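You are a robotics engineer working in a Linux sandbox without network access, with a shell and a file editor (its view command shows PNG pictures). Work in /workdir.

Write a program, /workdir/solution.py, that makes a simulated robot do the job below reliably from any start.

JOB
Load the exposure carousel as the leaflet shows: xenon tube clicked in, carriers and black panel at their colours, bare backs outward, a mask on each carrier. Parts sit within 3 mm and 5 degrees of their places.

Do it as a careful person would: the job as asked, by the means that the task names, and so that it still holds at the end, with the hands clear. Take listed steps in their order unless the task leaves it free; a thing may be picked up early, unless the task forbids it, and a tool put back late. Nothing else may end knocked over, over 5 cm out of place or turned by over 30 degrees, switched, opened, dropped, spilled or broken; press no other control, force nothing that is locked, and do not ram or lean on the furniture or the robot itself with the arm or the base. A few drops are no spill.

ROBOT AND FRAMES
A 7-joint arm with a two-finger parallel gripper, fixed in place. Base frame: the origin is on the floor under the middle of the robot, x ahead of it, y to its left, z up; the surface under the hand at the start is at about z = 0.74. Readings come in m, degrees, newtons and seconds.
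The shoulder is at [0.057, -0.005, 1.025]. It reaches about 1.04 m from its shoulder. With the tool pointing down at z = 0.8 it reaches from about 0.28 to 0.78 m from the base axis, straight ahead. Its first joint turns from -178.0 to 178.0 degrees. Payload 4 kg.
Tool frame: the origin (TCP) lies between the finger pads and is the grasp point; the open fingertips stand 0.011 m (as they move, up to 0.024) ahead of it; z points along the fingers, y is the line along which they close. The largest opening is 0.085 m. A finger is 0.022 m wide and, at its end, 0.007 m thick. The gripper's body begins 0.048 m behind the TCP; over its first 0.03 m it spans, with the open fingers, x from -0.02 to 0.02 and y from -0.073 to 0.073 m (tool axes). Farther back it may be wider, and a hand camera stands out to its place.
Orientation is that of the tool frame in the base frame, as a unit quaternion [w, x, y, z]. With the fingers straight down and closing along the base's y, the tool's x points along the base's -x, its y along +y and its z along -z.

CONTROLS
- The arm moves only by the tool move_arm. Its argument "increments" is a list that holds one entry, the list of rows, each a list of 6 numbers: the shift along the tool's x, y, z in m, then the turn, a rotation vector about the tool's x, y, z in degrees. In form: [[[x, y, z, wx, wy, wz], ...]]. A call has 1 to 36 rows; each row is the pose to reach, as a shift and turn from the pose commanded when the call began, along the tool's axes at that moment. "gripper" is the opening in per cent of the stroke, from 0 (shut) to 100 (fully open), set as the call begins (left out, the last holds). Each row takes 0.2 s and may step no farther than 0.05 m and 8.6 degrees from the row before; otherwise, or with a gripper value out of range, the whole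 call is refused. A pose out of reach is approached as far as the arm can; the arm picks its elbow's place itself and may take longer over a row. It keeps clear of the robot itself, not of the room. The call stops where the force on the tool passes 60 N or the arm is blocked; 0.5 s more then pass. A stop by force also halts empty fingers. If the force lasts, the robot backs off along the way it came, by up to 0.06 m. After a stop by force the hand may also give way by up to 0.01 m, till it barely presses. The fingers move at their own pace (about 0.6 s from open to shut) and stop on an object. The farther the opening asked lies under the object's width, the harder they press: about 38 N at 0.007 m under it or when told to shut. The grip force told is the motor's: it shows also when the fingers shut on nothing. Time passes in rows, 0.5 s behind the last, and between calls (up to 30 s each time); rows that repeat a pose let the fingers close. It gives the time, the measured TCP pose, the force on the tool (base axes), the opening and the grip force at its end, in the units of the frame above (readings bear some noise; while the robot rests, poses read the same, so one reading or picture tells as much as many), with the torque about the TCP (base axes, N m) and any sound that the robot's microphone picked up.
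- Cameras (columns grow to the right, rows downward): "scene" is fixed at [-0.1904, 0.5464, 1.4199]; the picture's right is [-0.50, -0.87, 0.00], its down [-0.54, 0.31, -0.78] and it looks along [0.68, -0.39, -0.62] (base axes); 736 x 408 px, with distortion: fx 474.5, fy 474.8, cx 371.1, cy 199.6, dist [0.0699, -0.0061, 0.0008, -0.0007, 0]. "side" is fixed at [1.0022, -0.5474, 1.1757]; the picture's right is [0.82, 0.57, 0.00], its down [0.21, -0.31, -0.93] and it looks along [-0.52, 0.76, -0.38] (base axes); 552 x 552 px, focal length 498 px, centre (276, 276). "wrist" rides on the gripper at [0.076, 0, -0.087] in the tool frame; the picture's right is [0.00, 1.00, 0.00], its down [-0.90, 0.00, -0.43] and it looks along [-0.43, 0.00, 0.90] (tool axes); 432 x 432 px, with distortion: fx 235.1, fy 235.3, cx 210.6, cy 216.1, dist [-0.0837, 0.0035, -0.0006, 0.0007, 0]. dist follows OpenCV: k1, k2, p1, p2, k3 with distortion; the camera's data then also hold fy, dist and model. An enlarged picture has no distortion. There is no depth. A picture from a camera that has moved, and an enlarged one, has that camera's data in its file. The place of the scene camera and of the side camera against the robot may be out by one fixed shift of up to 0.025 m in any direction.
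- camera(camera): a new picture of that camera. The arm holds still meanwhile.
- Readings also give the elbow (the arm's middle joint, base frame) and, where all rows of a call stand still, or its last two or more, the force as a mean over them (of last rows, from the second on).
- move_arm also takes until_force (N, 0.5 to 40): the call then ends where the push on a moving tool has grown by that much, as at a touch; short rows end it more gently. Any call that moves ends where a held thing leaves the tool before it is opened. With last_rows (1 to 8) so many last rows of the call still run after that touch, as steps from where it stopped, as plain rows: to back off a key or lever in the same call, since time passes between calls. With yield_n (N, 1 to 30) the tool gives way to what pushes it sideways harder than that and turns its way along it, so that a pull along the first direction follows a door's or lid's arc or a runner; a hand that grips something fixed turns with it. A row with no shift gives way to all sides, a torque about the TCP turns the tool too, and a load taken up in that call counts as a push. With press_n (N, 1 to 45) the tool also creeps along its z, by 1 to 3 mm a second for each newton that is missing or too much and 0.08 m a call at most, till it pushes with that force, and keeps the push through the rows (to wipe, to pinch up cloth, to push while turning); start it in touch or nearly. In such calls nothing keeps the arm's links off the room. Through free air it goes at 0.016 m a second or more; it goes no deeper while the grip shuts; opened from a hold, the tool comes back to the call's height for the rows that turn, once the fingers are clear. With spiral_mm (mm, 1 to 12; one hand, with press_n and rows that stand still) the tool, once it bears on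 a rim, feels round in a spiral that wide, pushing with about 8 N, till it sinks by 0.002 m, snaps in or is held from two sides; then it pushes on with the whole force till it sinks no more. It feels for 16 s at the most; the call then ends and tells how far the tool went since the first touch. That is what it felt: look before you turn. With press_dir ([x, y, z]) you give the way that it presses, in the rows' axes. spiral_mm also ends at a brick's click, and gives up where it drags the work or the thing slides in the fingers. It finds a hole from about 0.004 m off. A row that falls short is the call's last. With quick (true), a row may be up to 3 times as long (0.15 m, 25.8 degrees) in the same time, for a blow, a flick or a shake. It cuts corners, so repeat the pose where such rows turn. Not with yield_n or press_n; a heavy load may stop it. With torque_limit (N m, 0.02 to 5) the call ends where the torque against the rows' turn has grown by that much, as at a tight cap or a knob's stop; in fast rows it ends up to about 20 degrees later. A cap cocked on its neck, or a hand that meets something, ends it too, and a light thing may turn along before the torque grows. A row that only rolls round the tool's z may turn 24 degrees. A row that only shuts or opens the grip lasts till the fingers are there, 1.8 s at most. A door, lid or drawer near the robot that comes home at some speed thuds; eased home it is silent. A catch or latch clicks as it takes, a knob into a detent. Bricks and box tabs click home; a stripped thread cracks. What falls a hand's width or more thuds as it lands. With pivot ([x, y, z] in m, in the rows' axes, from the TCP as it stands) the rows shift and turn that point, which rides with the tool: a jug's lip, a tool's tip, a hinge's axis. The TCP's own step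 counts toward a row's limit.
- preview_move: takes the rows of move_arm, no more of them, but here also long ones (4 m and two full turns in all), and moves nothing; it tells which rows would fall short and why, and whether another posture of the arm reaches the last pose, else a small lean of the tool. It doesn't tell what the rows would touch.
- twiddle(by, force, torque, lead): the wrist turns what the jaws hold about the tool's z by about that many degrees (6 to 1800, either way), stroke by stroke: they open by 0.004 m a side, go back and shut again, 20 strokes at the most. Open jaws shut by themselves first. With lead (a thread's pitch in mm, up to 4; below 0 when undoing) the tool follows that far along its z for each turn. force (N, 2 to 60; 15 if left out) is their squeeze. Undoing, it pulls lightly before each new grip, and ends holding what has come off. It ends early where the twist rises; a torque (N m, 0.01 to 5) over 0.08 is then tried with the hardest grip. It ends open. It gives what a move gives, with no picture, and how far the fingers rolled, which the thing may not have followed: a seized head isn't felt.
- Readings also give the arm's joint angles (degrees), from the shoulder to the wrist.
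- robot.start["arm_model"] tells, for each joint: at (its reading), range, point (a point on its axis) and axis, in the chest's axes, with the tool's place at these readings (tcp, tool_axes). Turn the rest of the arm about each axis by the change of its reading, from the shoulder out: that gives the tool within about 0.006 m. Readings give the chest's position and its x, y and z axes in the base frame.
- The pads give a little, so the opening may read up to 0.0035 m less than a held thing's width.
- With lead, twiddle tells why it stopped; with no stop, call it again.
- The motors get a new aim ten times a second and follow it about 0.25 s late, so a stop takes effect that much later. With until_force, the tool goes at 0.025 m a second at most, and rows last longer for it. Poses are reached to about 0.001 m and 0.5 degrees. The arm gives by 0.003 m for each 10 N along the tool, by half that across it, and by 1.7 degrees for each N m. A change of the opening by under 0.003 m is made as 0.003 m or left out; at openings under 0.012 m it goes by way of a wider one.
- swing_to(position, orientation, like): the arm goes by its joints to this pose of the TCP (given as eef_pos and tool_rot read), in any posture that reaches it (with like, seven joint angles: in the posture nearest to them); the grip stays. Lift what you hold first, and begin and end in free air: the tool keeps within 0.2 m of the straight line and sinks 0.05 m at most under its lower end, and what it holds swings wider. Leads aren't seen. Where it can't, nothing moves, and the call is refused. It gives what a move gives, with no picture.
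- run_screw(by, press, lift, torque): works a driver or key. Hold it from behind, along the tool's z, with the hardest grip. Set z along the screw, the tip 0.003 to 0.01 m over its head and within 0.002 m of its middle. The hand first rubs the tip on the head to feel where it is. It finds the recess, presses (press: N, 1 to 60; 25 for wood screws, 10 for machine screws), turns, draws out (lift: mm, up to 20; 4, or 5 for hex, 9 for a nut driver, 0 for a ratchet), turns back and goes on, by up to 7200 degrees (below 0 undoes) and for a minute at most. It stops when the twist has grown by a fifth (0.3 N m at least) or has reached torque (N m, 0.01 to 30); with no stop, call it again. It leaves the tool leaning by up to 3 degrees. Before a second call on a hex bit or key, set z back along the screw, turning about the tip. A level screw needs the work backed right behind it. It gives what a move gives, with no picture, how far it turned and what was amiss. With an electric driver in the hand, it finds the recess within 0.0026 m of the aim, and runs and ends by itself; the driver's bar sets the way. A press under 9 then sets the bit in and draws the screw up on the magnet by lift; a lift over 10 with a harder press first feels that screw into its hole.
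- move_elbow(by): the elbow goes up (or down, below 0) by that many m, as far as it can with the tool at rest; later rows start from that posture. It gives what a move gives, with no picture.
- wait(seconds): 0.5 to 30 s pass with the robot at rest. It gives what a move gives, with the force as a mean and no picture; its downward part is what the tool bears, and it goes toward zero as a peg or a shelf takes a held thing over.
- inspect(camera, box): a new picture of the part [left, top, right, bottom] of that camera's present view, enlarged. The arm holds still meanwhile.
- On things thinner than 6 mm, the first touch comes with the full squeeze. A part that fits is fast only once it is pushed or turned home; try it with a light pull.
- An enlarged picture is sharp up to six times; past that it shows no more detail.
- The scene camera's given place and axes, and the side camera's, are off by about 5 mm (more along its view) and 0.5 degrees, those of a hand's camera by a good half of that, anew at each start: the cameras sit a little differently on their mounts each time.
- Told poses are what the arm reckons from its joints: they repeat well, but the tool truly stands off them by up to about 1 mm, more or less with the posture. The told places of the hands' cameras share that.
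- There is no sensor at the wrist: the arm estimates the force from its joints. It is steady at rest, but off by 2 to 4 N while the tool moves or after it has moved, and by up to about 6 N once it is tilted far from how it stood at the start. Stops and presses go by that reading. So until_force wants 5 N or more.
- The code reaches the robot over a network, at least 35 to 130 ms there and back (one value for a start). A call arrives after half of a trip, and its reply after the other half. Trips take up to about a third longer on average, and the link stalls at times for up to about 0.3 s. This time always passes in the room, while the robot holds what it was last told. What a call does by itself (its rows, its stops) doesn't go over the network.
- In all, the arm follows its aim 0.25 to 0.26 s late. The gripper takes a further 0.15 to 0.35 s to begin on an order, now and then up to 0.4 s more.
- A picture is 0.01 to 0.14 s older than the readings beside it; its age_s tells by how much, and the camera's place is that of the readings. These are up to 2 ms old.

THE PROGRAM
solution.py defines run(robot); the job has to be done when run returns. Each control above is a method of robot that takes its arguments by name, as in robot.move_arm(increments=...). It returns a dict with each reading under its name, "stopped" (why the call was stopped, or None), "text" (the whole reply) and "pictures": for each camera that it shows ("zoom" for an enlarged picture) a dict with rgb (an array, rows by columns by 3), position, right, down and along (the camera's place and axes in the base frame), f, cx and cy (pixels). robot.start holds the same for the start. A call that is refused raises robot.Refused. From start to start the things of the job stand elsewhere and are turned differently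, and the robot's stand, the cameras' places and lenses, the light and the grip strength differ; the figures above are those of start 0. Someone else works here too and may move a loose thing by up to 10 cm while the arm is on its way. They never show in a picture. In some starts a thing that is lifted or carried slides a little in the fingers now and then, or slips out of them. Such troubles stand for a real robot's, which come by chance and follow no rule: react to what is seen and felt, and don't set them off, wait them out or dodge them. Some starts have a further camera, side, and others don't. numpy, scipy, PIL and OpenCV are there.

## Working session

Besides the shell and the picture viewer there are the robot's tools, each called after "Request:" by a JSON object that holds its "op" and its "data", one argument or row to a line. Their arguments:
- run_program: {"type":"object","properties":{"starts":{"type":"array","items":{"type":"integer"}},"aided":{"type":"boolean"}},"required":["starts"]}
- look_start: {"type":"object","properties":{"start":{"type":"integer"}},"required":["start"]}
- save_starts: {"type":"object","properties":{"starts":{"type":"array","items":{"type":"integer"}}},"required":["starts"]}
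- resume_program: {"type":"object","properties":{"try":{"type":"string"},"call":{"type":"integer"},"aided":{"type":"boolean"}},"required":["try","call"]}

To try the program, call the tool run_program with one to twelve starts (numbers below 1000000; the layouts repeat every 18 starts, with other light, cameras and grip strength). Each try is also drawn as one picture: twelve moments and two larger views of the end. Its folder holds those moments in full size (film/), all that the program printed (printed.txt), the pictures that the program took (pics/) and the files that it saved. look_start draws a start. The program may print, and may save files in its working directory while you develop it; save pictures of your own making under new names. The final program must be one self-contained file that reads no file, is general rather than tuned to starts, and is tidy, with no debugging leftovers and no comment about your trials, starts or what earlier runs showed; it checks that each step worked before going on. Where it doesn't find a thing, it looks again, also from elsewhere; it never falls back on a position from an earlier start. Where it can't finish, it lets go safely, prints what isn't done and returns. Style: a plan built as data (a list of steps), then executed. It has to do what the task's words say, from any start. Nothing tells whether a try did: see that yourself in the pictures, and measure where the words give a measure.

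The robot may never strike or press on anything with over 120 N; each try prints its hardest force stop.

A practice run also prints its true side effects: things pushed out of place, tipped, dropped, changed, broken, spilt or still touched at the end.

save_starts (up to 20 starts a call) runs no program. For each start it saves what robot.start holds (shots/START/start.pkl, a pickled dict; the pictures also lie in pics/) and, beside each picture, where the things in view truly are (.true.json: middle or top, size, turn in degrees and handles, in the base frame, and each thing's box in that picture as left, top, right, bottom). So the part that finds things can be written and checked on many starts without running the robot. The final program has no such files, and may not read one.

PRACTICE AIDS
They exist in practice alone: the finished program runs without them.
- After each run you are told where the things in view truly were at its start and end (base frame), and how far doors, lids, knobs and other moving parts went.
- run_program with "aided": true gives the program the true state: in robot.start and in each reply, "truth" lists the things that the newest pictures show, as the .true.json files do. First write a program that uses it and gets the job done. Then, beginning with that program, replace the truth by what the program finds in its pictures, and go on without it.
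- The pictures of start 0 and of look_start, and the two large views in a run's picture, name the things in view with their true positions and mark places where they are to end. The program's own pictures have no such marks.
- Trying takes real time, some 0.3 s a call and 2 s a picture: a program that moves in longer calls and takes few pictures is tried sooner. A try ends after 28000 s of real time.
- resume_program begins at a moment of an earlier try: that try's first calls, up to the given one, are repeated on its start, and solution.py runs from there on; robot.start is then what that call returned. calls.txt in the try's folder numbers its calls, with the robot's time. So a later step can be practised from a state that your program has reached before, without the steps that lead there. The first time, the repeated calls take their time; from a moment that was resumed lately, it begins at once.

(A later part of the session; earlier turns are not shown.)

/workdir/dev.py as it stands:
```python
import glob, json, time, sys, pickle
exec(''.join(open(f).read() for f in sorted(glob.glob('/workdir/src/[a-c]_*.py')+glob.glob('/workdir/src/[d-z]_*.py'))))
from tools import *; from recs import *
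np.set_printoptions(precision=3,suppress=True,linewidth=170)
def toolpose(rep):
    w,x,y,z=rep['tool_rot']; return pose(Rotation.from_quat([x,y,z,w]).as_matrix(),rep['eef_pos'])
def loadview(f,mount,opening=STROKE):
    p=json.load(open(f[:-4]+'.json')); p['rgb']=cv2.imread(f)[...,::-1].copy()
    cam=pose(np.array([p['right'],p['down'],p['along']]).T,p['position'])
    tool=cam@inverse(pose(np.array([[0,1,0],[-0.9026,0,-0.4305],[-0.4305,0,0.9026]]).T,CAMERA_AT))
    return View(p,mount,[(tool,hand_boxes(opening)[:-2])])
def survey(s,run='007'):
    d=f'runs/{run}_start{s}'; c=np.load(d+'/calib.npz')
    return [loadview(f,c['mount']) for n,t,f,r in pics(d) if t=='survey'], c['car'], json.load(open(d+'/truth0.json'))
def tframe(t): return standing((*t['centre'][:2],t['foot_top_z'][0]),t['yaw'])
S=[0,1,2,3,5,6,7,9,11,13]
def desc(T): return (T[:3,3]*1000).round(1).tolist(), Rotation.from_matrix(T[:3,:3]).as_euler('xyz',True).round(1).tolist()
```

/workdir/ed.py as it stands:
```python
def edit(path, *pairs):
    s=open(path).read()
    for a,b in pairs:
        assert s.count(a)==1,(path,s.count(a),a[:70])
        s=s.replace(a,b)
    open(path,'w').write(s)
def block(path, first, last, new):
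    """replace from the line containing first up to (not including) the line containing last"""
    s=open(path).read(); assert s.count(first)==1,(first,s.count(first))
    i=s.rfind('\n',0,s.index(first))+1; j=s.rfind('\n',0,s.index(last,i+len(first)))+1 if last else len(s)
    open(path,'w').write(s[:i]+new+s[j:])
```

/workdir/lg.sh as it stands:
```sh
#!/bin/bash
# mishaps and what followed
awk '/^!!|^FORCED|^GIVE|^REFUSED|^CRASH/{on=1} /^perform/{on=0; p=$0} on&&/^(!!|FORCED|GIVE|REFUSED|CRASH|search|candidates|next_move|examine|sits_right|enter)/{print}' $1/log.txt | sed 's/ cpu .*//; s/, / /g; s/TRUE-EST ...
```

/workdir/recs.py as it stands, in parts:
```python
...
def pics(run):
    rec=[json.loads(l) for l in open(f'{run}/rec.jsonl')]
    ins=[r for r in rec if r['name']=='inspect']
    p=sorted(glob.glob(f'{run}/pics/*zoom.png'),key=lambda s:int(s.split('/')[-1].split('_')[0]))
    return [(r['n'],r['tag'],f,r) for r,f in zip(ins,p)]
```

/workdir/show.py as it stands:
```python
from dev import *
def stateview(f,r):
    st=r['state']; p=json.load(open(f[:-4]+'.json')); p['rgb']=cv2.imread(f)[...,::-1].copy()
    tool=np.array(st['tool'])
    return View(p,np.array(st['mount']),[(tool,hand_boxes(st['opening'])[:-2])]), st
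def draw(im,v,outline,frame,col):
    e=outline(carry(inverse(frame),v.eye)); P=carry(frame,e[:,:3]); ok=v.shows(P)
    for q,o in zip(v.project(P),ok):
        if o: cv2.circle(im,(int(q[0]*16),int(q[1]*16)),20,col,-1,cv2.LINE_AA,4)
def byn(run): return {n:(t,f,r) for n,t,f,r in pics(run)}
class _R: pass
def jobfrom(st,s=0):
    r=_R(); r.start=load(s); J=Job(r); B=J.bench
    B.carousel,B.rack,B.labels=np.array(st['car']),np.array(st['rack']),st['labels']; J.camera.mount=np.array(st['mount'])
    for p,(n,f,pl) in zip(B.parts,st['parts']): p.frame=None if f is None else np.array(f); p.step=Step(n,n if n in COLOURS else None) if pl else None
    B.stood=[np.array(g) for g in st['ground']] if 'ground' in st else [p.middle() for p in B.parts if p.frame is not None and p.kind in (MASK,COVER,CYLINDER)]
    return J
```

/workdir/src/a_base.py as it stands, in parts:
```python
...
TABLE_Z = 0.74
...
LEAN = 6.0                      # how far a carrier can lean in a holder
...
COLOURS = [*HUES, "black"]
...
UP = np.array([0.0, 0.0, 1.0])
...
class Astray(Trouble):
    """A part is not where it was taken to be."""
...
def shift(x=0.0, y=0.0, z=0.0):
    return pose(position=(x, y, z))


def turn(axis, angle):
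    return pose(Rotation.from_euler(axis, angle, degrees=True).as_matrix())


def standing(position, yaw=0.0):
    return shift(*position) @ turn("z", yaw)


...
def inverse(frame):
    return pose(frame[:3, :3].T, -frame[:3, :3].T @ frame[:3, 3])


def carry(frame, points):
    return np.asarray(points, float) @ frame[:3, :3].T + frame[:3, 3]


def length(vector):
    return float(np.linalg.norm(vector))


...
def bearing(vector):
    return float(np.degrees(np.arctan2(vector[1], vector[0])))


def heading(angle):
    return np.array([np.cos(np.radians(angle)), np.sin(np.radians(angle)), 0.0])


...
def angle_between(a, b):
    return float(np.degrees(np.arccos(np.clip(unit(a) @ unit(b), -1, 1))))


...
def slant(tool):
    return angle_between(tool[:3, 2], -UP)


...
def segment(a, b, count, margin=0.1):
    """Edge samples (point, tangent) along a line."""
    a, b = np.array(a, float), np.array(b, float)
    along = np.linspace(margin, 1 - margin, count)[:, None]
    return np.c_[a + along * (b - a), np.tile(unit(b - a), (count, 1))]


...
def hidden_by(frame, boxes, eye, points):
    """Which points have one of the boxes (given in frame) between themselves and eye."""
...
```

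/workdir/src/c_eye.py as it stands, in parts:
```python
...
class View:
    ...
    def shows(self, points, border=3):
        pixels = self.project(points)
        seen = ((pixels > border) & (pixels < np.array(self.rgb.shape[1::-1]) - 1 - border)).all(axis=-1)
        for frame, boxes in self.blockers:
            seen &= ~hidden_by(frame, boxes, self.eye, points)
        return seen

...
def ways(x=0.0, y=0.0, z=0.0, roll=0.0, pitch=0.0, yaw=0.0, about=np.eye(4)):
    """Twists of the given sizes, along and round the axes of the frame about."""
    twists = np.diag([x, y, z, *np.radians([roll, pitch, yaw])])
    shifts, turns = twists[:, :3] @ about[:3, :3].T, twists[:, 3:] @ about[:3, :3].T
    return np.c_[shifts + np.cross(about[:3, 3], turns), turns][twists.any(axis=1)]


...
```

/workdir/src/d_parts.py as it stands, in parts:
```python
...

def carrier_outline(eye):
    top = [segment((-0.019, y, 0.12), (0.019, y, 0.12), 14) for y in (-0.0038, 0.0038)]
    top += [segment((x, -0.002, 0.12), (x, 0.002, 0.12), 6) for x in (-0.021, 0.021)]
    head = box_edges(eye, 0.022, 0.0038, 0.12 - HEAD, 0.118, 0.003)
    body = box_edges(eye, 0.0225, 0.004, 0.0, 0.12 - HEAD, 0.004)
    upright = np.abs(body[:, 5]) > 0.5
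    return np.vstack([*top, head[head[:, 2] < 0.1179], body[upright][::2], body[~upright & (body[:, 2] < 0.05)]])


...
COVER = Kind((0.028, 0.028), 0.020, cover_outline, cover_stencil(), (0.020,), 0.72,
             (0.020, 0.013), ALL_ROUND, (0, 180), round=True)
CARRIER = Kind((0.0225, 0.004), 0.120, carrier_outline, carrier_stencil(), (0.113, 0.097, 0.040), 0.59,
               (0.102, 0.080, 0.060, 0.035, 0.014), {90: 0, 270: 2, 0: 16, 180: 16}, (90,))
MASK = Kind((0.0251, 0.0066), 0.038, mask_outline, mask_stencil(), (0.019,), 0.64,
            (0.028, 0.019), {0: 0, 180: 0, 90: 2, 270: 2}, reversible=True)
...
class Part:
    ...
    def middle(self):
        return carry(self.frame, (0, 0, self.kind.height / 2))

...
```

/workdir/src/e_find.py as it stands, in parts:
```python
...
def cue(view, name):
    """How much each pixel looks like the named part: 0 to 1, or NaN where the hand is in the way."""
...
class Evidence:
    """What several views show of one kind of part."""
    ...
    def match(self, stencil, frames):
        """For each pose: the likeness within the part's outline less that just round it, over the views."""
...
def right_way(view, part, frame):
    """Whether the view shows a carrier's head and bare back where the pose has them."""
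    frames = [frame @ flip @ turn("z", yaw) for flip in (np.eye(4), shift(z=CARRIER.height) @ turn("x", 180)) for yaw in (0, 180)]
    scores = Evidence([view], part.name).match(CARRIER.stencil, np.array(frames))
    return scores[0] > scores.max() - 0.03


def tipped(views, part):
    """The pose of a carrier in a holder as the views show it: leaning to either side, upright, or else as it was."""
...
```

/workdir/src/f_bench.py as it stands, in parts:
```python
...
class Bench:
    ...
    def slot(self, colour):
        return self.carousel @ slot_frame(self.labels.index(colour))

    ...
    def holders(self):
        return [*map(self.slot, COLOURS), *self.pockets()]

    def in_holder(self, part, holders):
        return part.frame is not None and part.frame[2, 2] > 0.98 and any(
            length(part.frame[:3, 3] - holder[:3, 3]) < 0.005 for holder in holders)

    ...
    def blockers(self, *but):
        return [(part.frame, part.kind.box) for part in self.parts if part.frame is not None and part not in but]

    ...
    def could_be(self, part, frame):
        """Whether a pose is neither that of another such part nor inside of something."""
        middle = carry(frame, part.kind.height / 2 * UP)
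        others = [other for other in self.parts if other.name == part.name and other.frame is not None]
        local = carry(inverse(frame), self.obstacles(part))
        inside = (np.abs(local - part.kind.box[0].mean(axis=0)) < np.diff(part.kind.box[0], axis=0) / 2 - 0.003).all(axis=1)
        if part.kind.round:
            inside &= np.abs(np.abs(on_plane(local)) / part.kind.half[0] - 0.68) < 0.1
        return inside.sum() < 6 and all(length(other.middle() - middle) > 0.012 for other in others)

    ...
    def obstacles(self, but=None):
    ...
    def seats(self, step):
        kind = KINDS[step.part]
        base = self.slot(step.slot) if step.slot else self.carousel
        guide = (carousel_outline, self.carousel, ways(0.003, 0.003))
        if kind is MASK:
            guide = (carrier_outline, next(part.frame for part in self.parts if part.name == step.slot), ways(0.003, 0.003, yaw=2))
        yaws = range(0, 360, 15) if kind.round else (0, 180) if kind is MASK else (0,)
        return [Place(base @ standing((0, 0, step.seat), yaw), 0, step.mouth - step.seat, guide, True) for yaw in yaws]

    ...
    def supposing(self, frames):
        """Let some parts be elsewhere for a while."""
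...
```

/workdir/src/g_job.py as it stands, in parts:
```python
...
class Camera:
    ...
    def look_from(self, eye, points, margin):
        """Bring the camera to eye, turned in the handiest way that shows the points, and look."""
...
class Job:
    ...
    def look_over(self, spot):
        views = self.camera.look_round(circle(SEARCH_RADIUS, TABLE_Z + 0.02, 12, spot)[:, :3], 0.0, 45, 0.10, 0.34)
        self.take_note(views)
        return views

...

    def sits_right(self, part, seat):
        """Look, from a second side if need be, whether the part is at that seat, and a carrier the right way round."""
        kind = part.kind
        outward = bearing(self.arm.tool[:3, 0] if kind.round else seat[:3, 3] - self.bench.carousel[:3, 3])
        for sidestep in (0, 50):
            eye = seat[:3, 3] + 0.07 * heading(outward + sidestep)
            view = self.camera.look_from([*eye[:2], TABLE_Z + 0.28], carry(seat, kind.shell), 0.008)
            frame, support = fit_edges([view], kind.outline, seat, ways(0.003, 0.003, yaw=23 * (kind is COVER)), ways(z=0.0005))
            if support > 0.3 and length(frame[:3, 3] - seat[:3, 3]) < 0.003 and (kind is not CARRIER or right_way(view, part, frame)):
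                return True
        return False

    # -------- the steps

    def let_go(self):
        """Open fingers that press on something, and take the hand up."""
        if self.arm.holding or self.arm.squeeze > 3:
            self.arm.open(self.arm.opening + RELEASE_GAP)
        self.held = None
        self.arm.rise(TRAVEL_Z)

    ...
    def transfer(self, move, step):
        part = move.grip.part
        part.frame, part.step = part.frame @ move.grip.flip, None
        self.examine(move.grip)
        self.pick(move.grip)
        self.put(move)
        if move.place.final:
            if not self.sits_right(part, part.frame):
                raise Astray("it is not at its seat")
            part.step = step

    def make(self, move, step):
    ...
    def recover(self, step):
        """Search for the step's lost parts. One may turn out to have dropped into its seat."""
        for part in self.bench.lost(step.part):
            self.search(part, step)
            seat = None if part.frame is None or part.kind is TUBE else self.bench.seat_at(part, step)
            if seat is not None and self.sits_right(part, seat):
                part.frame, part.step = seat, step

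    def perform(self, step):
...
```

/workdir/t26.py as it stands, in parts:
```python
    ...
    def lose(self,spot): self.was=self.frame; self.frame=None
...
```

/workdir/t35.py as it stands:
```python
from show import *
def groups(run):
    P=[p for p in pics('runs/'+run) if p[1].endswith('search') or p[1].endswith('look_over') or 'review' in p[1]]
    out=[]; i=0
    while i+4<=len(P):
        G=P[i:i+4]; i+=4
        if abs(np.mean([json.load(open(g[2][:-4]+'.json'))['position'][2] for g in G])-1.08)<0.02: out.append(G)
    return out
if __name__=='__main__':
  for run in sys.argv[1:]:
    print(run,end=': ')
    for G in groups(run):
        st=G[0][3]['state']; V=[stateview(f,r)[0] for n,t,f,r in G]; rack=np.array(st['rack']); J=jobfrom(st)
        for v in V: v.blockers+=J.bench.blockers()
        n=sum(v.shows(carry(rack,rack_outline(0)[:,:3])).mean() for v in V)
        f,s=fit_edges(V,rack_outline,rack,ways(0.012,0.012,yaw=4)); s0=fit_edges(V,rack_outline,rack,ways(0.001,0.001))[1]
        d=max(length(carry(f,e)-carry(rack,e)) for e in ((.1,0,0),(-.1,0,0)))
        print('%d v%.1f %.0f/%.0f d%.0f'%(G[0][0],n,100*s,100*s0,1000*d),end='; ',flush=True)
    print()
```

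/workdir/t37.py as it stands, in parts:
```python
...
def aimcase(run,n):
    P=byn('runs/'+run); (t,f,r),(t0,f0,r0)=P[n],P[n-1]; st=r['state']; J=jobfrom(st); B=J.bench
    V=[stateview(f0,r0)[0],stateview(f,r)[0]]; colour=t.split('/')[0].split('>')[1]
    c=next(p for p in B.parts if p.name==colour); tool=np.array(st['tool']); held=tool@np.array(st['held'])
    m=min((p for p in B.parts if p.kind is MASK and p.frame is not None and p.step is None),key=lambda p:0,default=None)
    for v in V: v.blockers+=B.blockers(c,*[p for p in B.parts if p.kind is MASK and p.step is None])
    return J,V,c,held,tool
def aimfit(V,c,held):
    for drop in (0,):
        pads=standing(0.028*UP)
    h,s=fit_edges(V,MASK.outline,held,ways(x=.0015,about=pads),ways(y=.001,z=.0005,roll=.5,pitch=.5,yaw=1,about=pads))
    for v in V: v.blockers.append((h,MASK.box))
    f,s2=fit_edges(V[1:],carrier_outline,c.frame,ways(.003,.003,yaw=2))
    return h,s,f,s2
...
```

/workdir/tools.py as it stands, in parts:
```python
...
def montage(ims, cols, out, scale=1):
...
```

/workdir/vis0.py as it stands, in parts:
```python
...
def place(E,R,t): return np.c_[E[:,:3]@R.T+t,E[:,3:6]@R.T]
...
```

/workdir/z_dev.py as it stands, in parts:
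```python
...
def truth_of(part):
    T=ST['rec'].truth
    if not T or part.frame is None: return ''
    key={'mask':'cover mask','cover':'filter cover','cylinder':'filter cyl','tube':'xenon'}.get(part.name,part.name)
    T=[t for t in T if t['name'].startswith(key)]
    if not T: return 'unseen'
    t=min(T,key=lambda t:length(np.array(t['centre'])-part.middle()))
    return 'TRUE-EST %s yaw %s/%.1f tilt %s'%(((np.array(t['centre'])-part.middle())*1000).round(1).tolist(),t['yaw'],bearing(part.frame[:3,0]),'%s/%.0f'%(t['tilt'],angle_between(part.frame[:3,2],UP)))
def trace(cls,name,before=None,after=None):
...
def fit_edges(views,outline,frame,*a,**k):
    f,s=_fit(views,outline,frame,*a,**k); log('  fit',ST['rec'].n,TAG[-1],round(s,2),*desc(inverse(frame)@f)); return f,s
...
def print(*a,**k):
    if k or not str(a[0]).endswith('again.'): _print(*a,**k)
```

```bash
cd /workdir && cat > t40.py <<'E'
from t37 import *
def head_outline(eye):
    sides=[segment((-0.019, y, 0.12), (0.019, y, 0.12), 14) for y in (-0.0038, 0.0038)]
    ends=[segment((x, -0.002, 0.12), (x, 0.002, 0.12), 10) for x in (-0.0213, 0.0213) if eye[0] / x < 0.5]
    return np.vstack(sides+ends)
E=[]
for run in sorted(glob.glob(sys.argv[1])):
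    est={}; out=[]; done=set()
    for n,t,f,r in pics(run):
        colour=t.split('>')[0]
        if t.endswith('sits_right') and colour in COLOURS:
            fr=jobfrom(r['state']).bench.slot(colour); est[colour]=fit_edges([stateview(f,r)[0]],carrier_outline,fr,ways(x=0.003,y=0.001,roll=7),ways(z=0.0005,yaw=1))[0]
        if t.startswith('mask') and t.endswith('take_aim') and prev==t and t not in done:
            done.add(t); J,V,c,held,tool=aimcase(run[5:],n); h,s,g,s2=aimfit(V,c,held)
            g2,s3=fit_edges(V[1:],head_outline,c.frame,ways(.003,.003,yaw=2))
            D=[tool[:3,:3].T@(carry(x,(0,0,.12))-carry(est[c.name],(0,0,.12)))*1000 for x in (g,g2)]
            out.append('%s %.1f,%.1f(%.0f)'%(c.name[:3],D[1][0],D[1][1],100*s3)); E.append(np.r_[D[0][:2],D[1][:2]])
        prev=t
    print(run[14:],'; '.join(out))
E=np.array(E); E=E[np.abs(E[:,1])<4]; print(E.mean(axis=0),E.std(axis=0))
E
python3 t40.py 'runs/015_*'
```

```text
100 red -0.6,0.1(87); ora -0.6,-0.2(87); yel 0.2,-0.2(88); gre 0.1,0.7(83); blu 2.4,-10.1(61); blu 9.9,-4.2(0); pur -0.2,-0.6(0)
101 red -0.2,0.0(89); ora -0.6,0.1(84); yel -0.3,0.7(82); gre 0.4,0.3(78); blu -0.9,0.0(86); pur 0.1,0.2(78)
102 red -0.8,-0.6(84); ora -0.1,-1.1(80); yel -0.5,0.4(80); gre -0.3,0.7(79); blu -0.5,-1.0(83); pur -0.3,-0.1(85)
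103 red 0.6,-0.5(87); ora -0.8,0.2(87); yel 0.1,0.5(91); gre 0.3,0.5(85); blu 0.1,-0.1(86); pur -0.2,-0.3(84)
104 red 0.1,-0.3(85); ora -0.4,-0.4(85); yel -0.5,0.4(87); gre -0.1,0.7(77); blu 0.6,0.5(82); pur -0.5,0.2(0)
105 red 0.6,0.3(71); ora -0.5,-0.4(77); yel -0.2,0.9(82); gre 0.3,0.6(79); blu -0.3,0.6(68); pur -0.1,1.2(86)
106 red 0.2,-0.1(91); ora -0.5,-0.4(86); yel 0.7,0.6(90); gre 0.2,0.3(83); blu 0.3,-0.0(84); pur -0.2,-0.3(87)
107 red 0.2,0.4(88); ora -0.2,0.1(84); yel 0.2,0.7(83); gre 0.3,0.7(73); blu -0.0,0.1(82); pur 0.4,0.3(86)
108 red -0.6,0.2(83); ora -0.4,-0.2(82); yel -0.2,0.4(87); gre -0.3,0.9(78); blu 0.4,0.8(87)
109 red -0.1,1.0(79); ora -0.2,-0.0(88); yel 0.8,-0.0(90); gre 0.6,0.5(82); blu 0.4,0.5(87); pur -0.3,0.1(83)
110 red 0.5,0.3(85); ora -0.0,0.1(84); yel 0.2,0.3(86); gre 0.9,0.3(77); blu 0.1,0.0(83); pur 0.2,0.7(66)
111 red -0.1,0.3(69); ora -0.1,-0.3(82); yel 1.3,8.9(50); yel 5.1,-4.2(0); gre 0.5,-0.0(80); blu 0.6,0.0(84); pur 0.1,-0.2(70)
[-0.06   0.164 -0.021  0.173] [1.097 0.438 0.409 0.452]
```

```bash
cd /workdir && pkill -f t26.py; grep -h "take_aim [0-9]" runs/015_start104/log.txt | tail -1; grep -h "take_aim [0-9]" runs/015_start100/log.txt | tail -2;  grep -h "^next_move" runs/015_start10[04]/log.txt | grep "tilt [1-9]" | grep mask | cut -c1-120; cat > t42.py <<'E'
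from t37 import *
def head_outline(eye):
    sides=[segment((-0.019, y, 0.12), (0.019, y, 0.12), 14) for y in (-0.0038, 0.0038)]
    ends=[segment((x, -0.002, 0.12), (x, 0.002, 0.12), 10) for x in (-0.0213, 0.0213) if eye[0] / x < 0.5]
    return np.vstack(sides+ends)
ims=[]
for run in ('015_start100','015_start104'):
    P=[p for p in pics('runs/'+run) if p[1].startswith('mask>purple') and p[1].endswith('take_aim')]
    J,V,c,held,tool=aimcase(run,P[1][0]); v=V[1]; print(carry(inverse(c.frame),v.eye), slant(tool))
    im=v.rgb[...,::-1].copy(); draw(im,v,head_outline,c.frame,(0,0,255)); draw(im,v,MASK.outline,held,(0,255,0)); ims.append(im)
    print([hidden_by(*b,v.eye,carry(c.frame,head_outline(v.eye*0)[:,:3])).mean().round(2) for b in v.blockers+[(held,MASK.box)]])
montage(ims,2,'m1.png',1.2)
E
python3 t42.py
```

```text
  fit 749 take_aim 0.82 [-0.2, 0.1, 0.0] [0.0, 0.0, -0.4]
  fit 722 take_aim 0.71 [-0.7, 0.3, 0.0] [0.0, 0.0, 0.1]
  fit 785 take_aim 0.64 [-2.2, 0.7, 0.0] [0.0, 0.0, 0.2]
next_move 732 -> mask cost 17.7+31.6 spot 0.028 side -90 tilt 60 slant 30/60 open 0.0662 rel 0.0 ('STAGE', ([665.9, -31.
next_move 655 -> mask cost 1.5+9.1 spot 0.028 side 0 tilt 15 slant 15/15 open 0.0292 rel 0.042 final from [748.3, 164.6,
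next_move 690 -> mask cost 17.8+32.3 spot 0.028 side -90 tilt 30 slant 60/30 open 0.0662 rel 0.0 ('STAGE', ([718.1, 30.3
next_move 720 -> mask cost 1.5+7.3 spot 0.028 side 0 tilt 15 slant 15/15 open 0.0292 rel 0.042 final from [718.1, 30.3, 
[ 0.274 -0.394  0.162] 59.91262417042396
[np.float64(0.0), np.float64(0.0), np.float64(0.0), np.float64(0.0), np.float64(0.0), np.float64(0.0), np.float64(0.0), np.float64(0.0), np.float64(0.27), np.float64(0.17), np.float64(0.0), np.float64(0.0), np.float64(0.0), np.float64(0.0), np.float64(0.0), np.float64(0.0)]
[ 0.326 -0.492  0.091] 29.842348065121634
[np.float64(1.0), np.float64(0.0), np.float64(0.0), np.float64(0.0), np.float64(0.0), np.float64(0.75), np.float64(0.0), np.float64(0.0), np.float64(0.38), np.float64(0.23), np.float64(0.0), np.float64(0.0), np.float64(0.0), np.float64(0.0), np.float64(0.0), np.float64(0.0)]
```

View /workdir/m1.png

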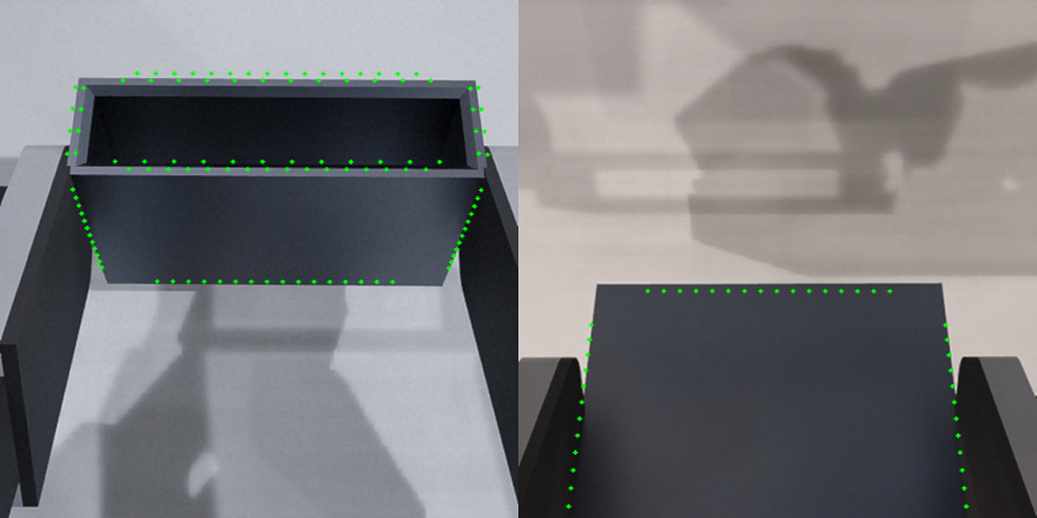

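```bash
cd /workdir && cat > t43.py <<'E'
from show import *
ims=[]; worst=1
for run in sorted(glob.glob('runs/015_*')):
    for n,t,f,r in pics(run):
        colour=t.split('>')[0]
        if not t.endswith('sits_right') or colour not in COLOURS: continue
        fr=jobfrom(r['state']).bench.slot(colour); v=stateview(f,r)[0]
        g,s=fit_edges([v],carrier_outline,fr,ways(x=0.003,y=0.001,roll=7),ways(z=0.0005,yaw=1))
        frames = [g @ flip @ turn("z", yaw) for flip in (np.eye(4), shift(z=CARRIER.height) @ turn("x", 180)) for yaw in (0, 180)]
        sc=Evidence([v], colour).match(CARRIER.stencil, np.array(frames))
        if colour=='black':
            print(run[14:],n,(100*sc).round(),(1000*carry(inverse(fr),v.eye)).round(),end='; ')
            if run[14:] in('100','104'): ims+=[v.rgb[...,::-1],cv2.cvtColor((255*np.nan_to_num(cue(v,'black'))).astype(np.uint8),cv2.COLOR_GRAY2BGR)]
        else: worst=min(worst,sc[0]-sc[1:].max())
print(worst); montage(ims,4,'m1.png',0.7)
E
python3 t43.py
```

```text
100 365 [19.  6.  1.  4.] [ -2.  73. 272.]; 100 367 [34. 11. -0.  0.] [-55.  47. 272.]; 101 383 [22.  7.  2.  8.] [ -0.  65. 265.]; 102 488 [21.  5.  1.  3.] [ -2.  69. 269.]; 102 490 [40. 12.  8. 13.] [-57.  45. 268.]; 103 319 [25.  7. -0.  0.] [  2.  69. 269.]; 103 321 [45. 15. -2.  4.] [-52.  44. 270.]; 104 454 [20.  6.  1.  6.] [  1.  68. 271.]; 104 456 [47. 17.  4. 11.] [-53.  42. 271.]; 105 439 [25.  8.  0.  1.] [  2.  73. 267.]; 106 374 [37. 13. -2. -2.] [ -0.  65. 267.]; 107 355 [29.  8.  1.  4.] [  4.  71. 265.]; 107 357 [48. 17. -2. -2.] [-50.  45. 266.]; 108 458 [34. 11.  1.  2.] [ -3.  69. 266.]; 109 403 [24.  7.  2.  5.] [ -0.  74. 271.]; 110 338 [29.  9.  0.  0.] [  3.  68. 266.]; 111 414 [25.  7. -0.  1.] [ -2.  70. 273.]; 0.2082096290588379
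```

View /workdir/m1.png

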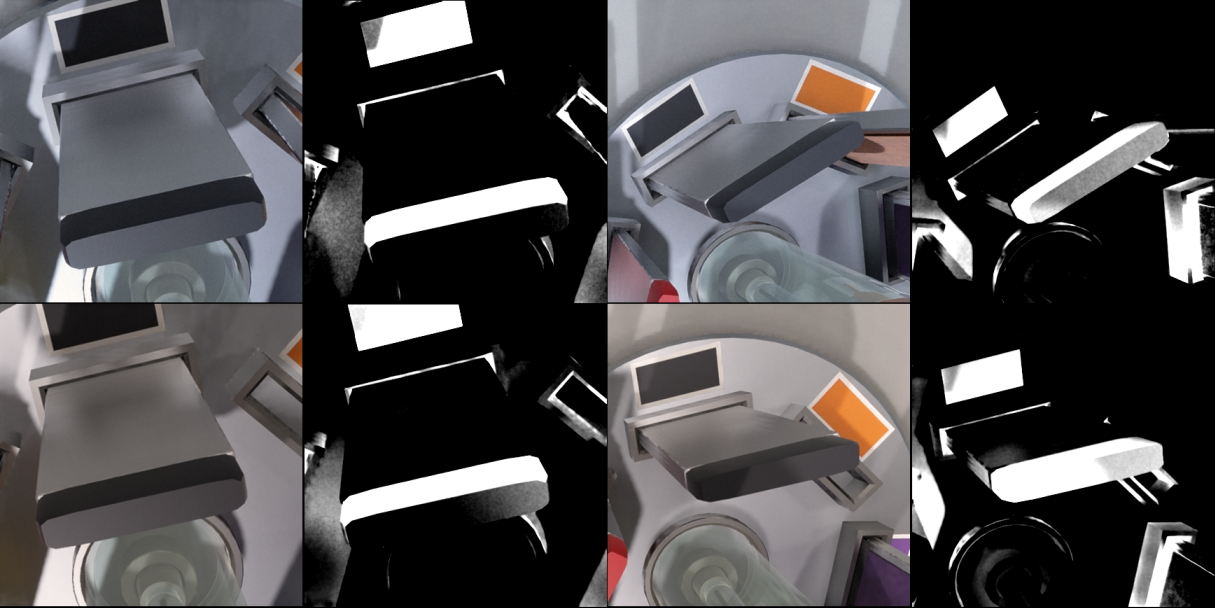

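```bash
cd /workdir && cp -r src old/src_ctx8a && python3 - <<'E'
from ed import *
edit('src/d_parts.py',
("""def carrier_outline(eye):
    top = [segment((-0.019, y, 0.12), (0.019, y, 0.12), 14) for y in (-0.0038, 0.0038)]
    top += [segment((x, -0.002, 0.12), (x, 0.002, 0.12), 6) for x in (-0.021, 0.021)]
""","""def top_outline(eye):
    \"\"\"The rim of a carrier's top. An end that is seen from right above blends with what is under it, and is left out.\"\"\"
    sides = [segment((-0.019, y, 0.12), (0.019, y, 0.12), 14) for y in (-0.0038, 0.0038)]
    return np.vstack(sides + [segment((x, -0.002, 0.12), (x, 0.002, 0.12), 8) for x in (-0.0213, 0.0213) if abs(eye[0] - x) > 0.012])


def carrier_outline(eye):
"""),
("np.vstack([*top, head[","np.vstack([top_outline(eye), head["))
edit('src/f_bench.py',
("guide = (carrier_outline, next(","guide = (top_outline, next("),
("""        local = carry(inverse(frame), self.obstacles(part))
        inside = (""","""        threaded = [other for other in self.parts if part.kind is MASK and other.kind is CARRIER and other.frame is not None
                    and length(carry(inverse(other.frame), middle)[:2]) < 0.004]
        with self.supposing(dict.fromkeys(threaded)):
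            local = carry(inverse(frame), self.obstacles(part))
        inside = ("""))
block('src/g_job.py','    def sits_right(self','    # -------- the steps','''    def look_at_seat(self, part, seat):
        """The pose of a part that should be in that seat; None if from two sides it is not seen there, the right way round."""
        kind = part.kind
        outward = bearing(self.arm.tool[:3, 0] if kind.round else seat[:3, 3] - self.bench.carousel[:3, 3])
        search = ways(0.003, 0.001, roll=LEAN + 1) if kind is CARRIER else ways(0.003, 0.003, yaw=23 * (kind is COVER))
        for sidestep in (0, 50):
            eye = seat[:3, 3] + 0.07 * heading(outward + sidestep)
            view = self.camera.look_from([*eye[:2], TABLE_Z + 0.28], carry(seat, kind.shell), 0.008)
            frame, support = fit_edges([view], kind.outline, seat, search, ways(z=0.0005))
            if support > 0.3 and length(frame[:3, 3] - seat[:3, 3]) < 0.0035 and (kind is not CARRIER or right_way(view, part, frame)):
                return frame
        return None

    def confirm(self, part, seat, step):
        """Whether the part is in the step's seat. The step is then done, unless the part leans there."""
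        frame = self.look_at_seat(part, seat)
        if frame is not None:
            straight = angle_between(frame[:3, 2], UP) < 1.7
            part.frame, part.step = (standing(frame[:3, 3] * (1, 1, 0) + seat[2, 3] * UP, bearing(seat[:3, 0])), step) if straight else (frame, None)
        return frame is not None

''')
edit('src/g_job.py',
("""        if move.place.final:
            if not self.sits_right(part, part.frame):
                raise Astray("it is not at its seat")
            part.step = step
""","""        if move.place.final and not self.confirm(part, move.place.frame, step):
            raise Astray("it is not at its seat")
"""),
("""            if seat is not None and self.sits_right(part, seat):
                part.frame, part.step = seat, step
""","""            if seat is not None:
                self.confirm(part, seat, step)
"""))
E
grep -n "sits_right" src/*.py z_dev.py t26.py; sed -n '/def review/,/^def make_plan/p' src/g_job.py
```

```text
src/g_job.py:497:            if part.kind in (COVER, MASK) and not self.sits_right(part, part.frame):
z_dev.py:61:trace(Job,'sits_right',after=lambda J,r,p,s:[r,truth_of(p)])
t26.py:33:    Part.lose=lose; J.sits_right=lambda *a:True
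    def review(self):
        """Check the carousel once more, and open the steps again that have come undone."""
        self.look_over(self.bench.carousel[:3, 3])
        for part in self.bench.parts:
            if part.kind in (COVER, MASK) and not self.sits_right(part, part.frame):
                part.lose(part.middle())


def make_plan(bench):
```

```bash
cd /workdir && python3 - <<'E'
from ed import *
edit('src/g_job.py',
("""            straight = angle_between(frame[:3, 2], UP) < 1.7
            part.frame, part.step = (standing(frame[:3, 3] * (1, 1, 0) + seat[2, 3] * UP, bearing(seat[:3, 0])), step) if straight else (frame, None)
""","""            part.frame, part.step = (seat, step) if angle_between(frame[:3, 2], UP) < 1.7 else (frame, None)
"""),
("""            frame, support = fit_edges([view], kind.outline, seat, search, ways(z=0.0005))
""","""            view.blockers += self.bench.blockers(part)
            frame, support = fit_edges([view], kind.outline, seat, search, ways(z=0.0005))
"""),
("""        self.look_over(self.bench.carousel[:3, 3])
        for part in self.bench.parts:
            if part.kind in (COVER, MASK) and not self.sits_right(part, part.frame):
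                part.lose(part.middle())
""","""        for part in sorted(self.bench.parts, key=lambda part: bearing(part.middle() - self.bench.carousel[:3, 3])):
            if part.kind in (COVER, CARRIER, MASK) and not self.confirm(part, part.frame, part.step):
                part.lose(part.middle())
"""))
edit('z_dev.py',("trace(Job,'sits_right',after=lambda J,r,p,s:[r,truth_of(p)])","trace(Job,'confirm',after=lambda J,r,p,s,t:[p.name,r,'' if p.step or not r else 'LEANS',truth_of(p)]); trace(Job,'transfer')"))
edit('t26.py',("J.sits_right=lambda *a:True","J.confirm=lambda *a:True"))
E
sed -i 's/sits_right/confirm/' lg.sh; sed -i 's/TAG.append(name if name!=.perform. else/TAG.append("t" if name=="transfer" else name if name!="perform" else/' z_dev.py
cat > t44.py <<'E'
from t35 import *
from collections import Counter
C=Counter(); odd=[]
for run in sorted(glob.glob(sys.argv[1])):
    run=run[5:]
    for G in groups(run)[::2]:
        st=G[0][3]['state']; V=[stateview(f,r)[0] for n,t,f,r in G]; J=jobfrom(st); B=J.bench
        T={t['name'].split()[0]:t for g in G for t in g[3]['truth'] or []}
        for p in B.parts:
            if p.kind is CARRIER and B.in_holder(p,B.holders()) and p.name in T and length(np.array(T[p.name]['centre'])-p.middle())<0.012:
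                if sum(v.shows(carry(p.frame,[(0,0,.12)]))[0] for v in V)<2: continue
                tr=T[p.name]['tilt']>=3
                a=angle_between(tipped(V,p)[:3,2],UP)>3
                up=standing(p.frame[:3,3],bearing(p.frame[:3,0]))
                W=[stateview(f,r)[0] for n,t,f,r in G]
                for w in W: w.blockers+=B.blockers(p)
                g,s=fit_edges(W,carrier_outline,up,ways(0.003,0.001,roll=7)); b=angle_between(g[:3,2],UP)>2.5
                C[p.name=='black',tr,a,b]+=1
                if a!=tr or b!=tr: odd.append('%s/%d %s T%d %d %d s%.0f'%(run[9:],G[0][0],p.name[:3],T[p.name]['tilt'],a,b,100*s))
print(C); print('; '.join(odd))
E
timeout 550 python3 t44.py 'runs/013_*'
```

```text
Counter({(False, False, False, False): 73, (False, True, True, True): 6, (True, False, False, False): 3, (True, True, True, True): 1})
```

```bash
cd /workdir; ls; wc -l src/*; cat build.sh
```

```text
build.sh
dev.py
ed.py
falls.py
falls_a.pkl
falls_b.pkl
falls_c.pkl
he22.npy
he4.npy
he40.npy
lg.sh
lg2.sh
lib0.py
log.txt
m1.png
m1.py
m2.png
m2.py
m3.py
mkres.py
o1.txt
o2.txt
old
pics
recs.py
runs
rw.sh
shots
show.py
solution.py
sp.py
src
start0
t1.py
t10.py
t11.py
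t12.py
t13.py
t14.py
t15.py
t16.py
t17.py
t18.py
t19.py
t2.py
t20.py
t21.py
t22.py
t23.py
t24.py
t25.py
t26.py
t27.py
t28.py
t29.py
t3.py
t30.py
t31.py
t32.py
t33.py
t34.py
t35.py
t36.py
t37.py
t38.py
t39.py
t4.py
t40.py
t41.py
t42.py
t43.py
t44.py
t5.py
t6.py
t7.py
t8.py
t9.py
tools.py
vis0.py
x_data.py
x_drops.py
x_hook.py
x_res.py
z_dev.py
   252 src/a_base.py
   216 src/b_arm.py
   272 src/c_eye.py
   192 src/d_parts.py
   248 src/e_find.py
   463 src/f_bench.py
   525 src/g_job.py
  2168 total
#!/bin/bash
cd /workdir; cat src/[a-g]_*.py > solution.py
[ "$1" = final ] || cat z_dev.py "$@" >> solution.py
cd /tmp && python3 -c "import sys; sys.path.insert(0,'/workdir'); import solution"
```

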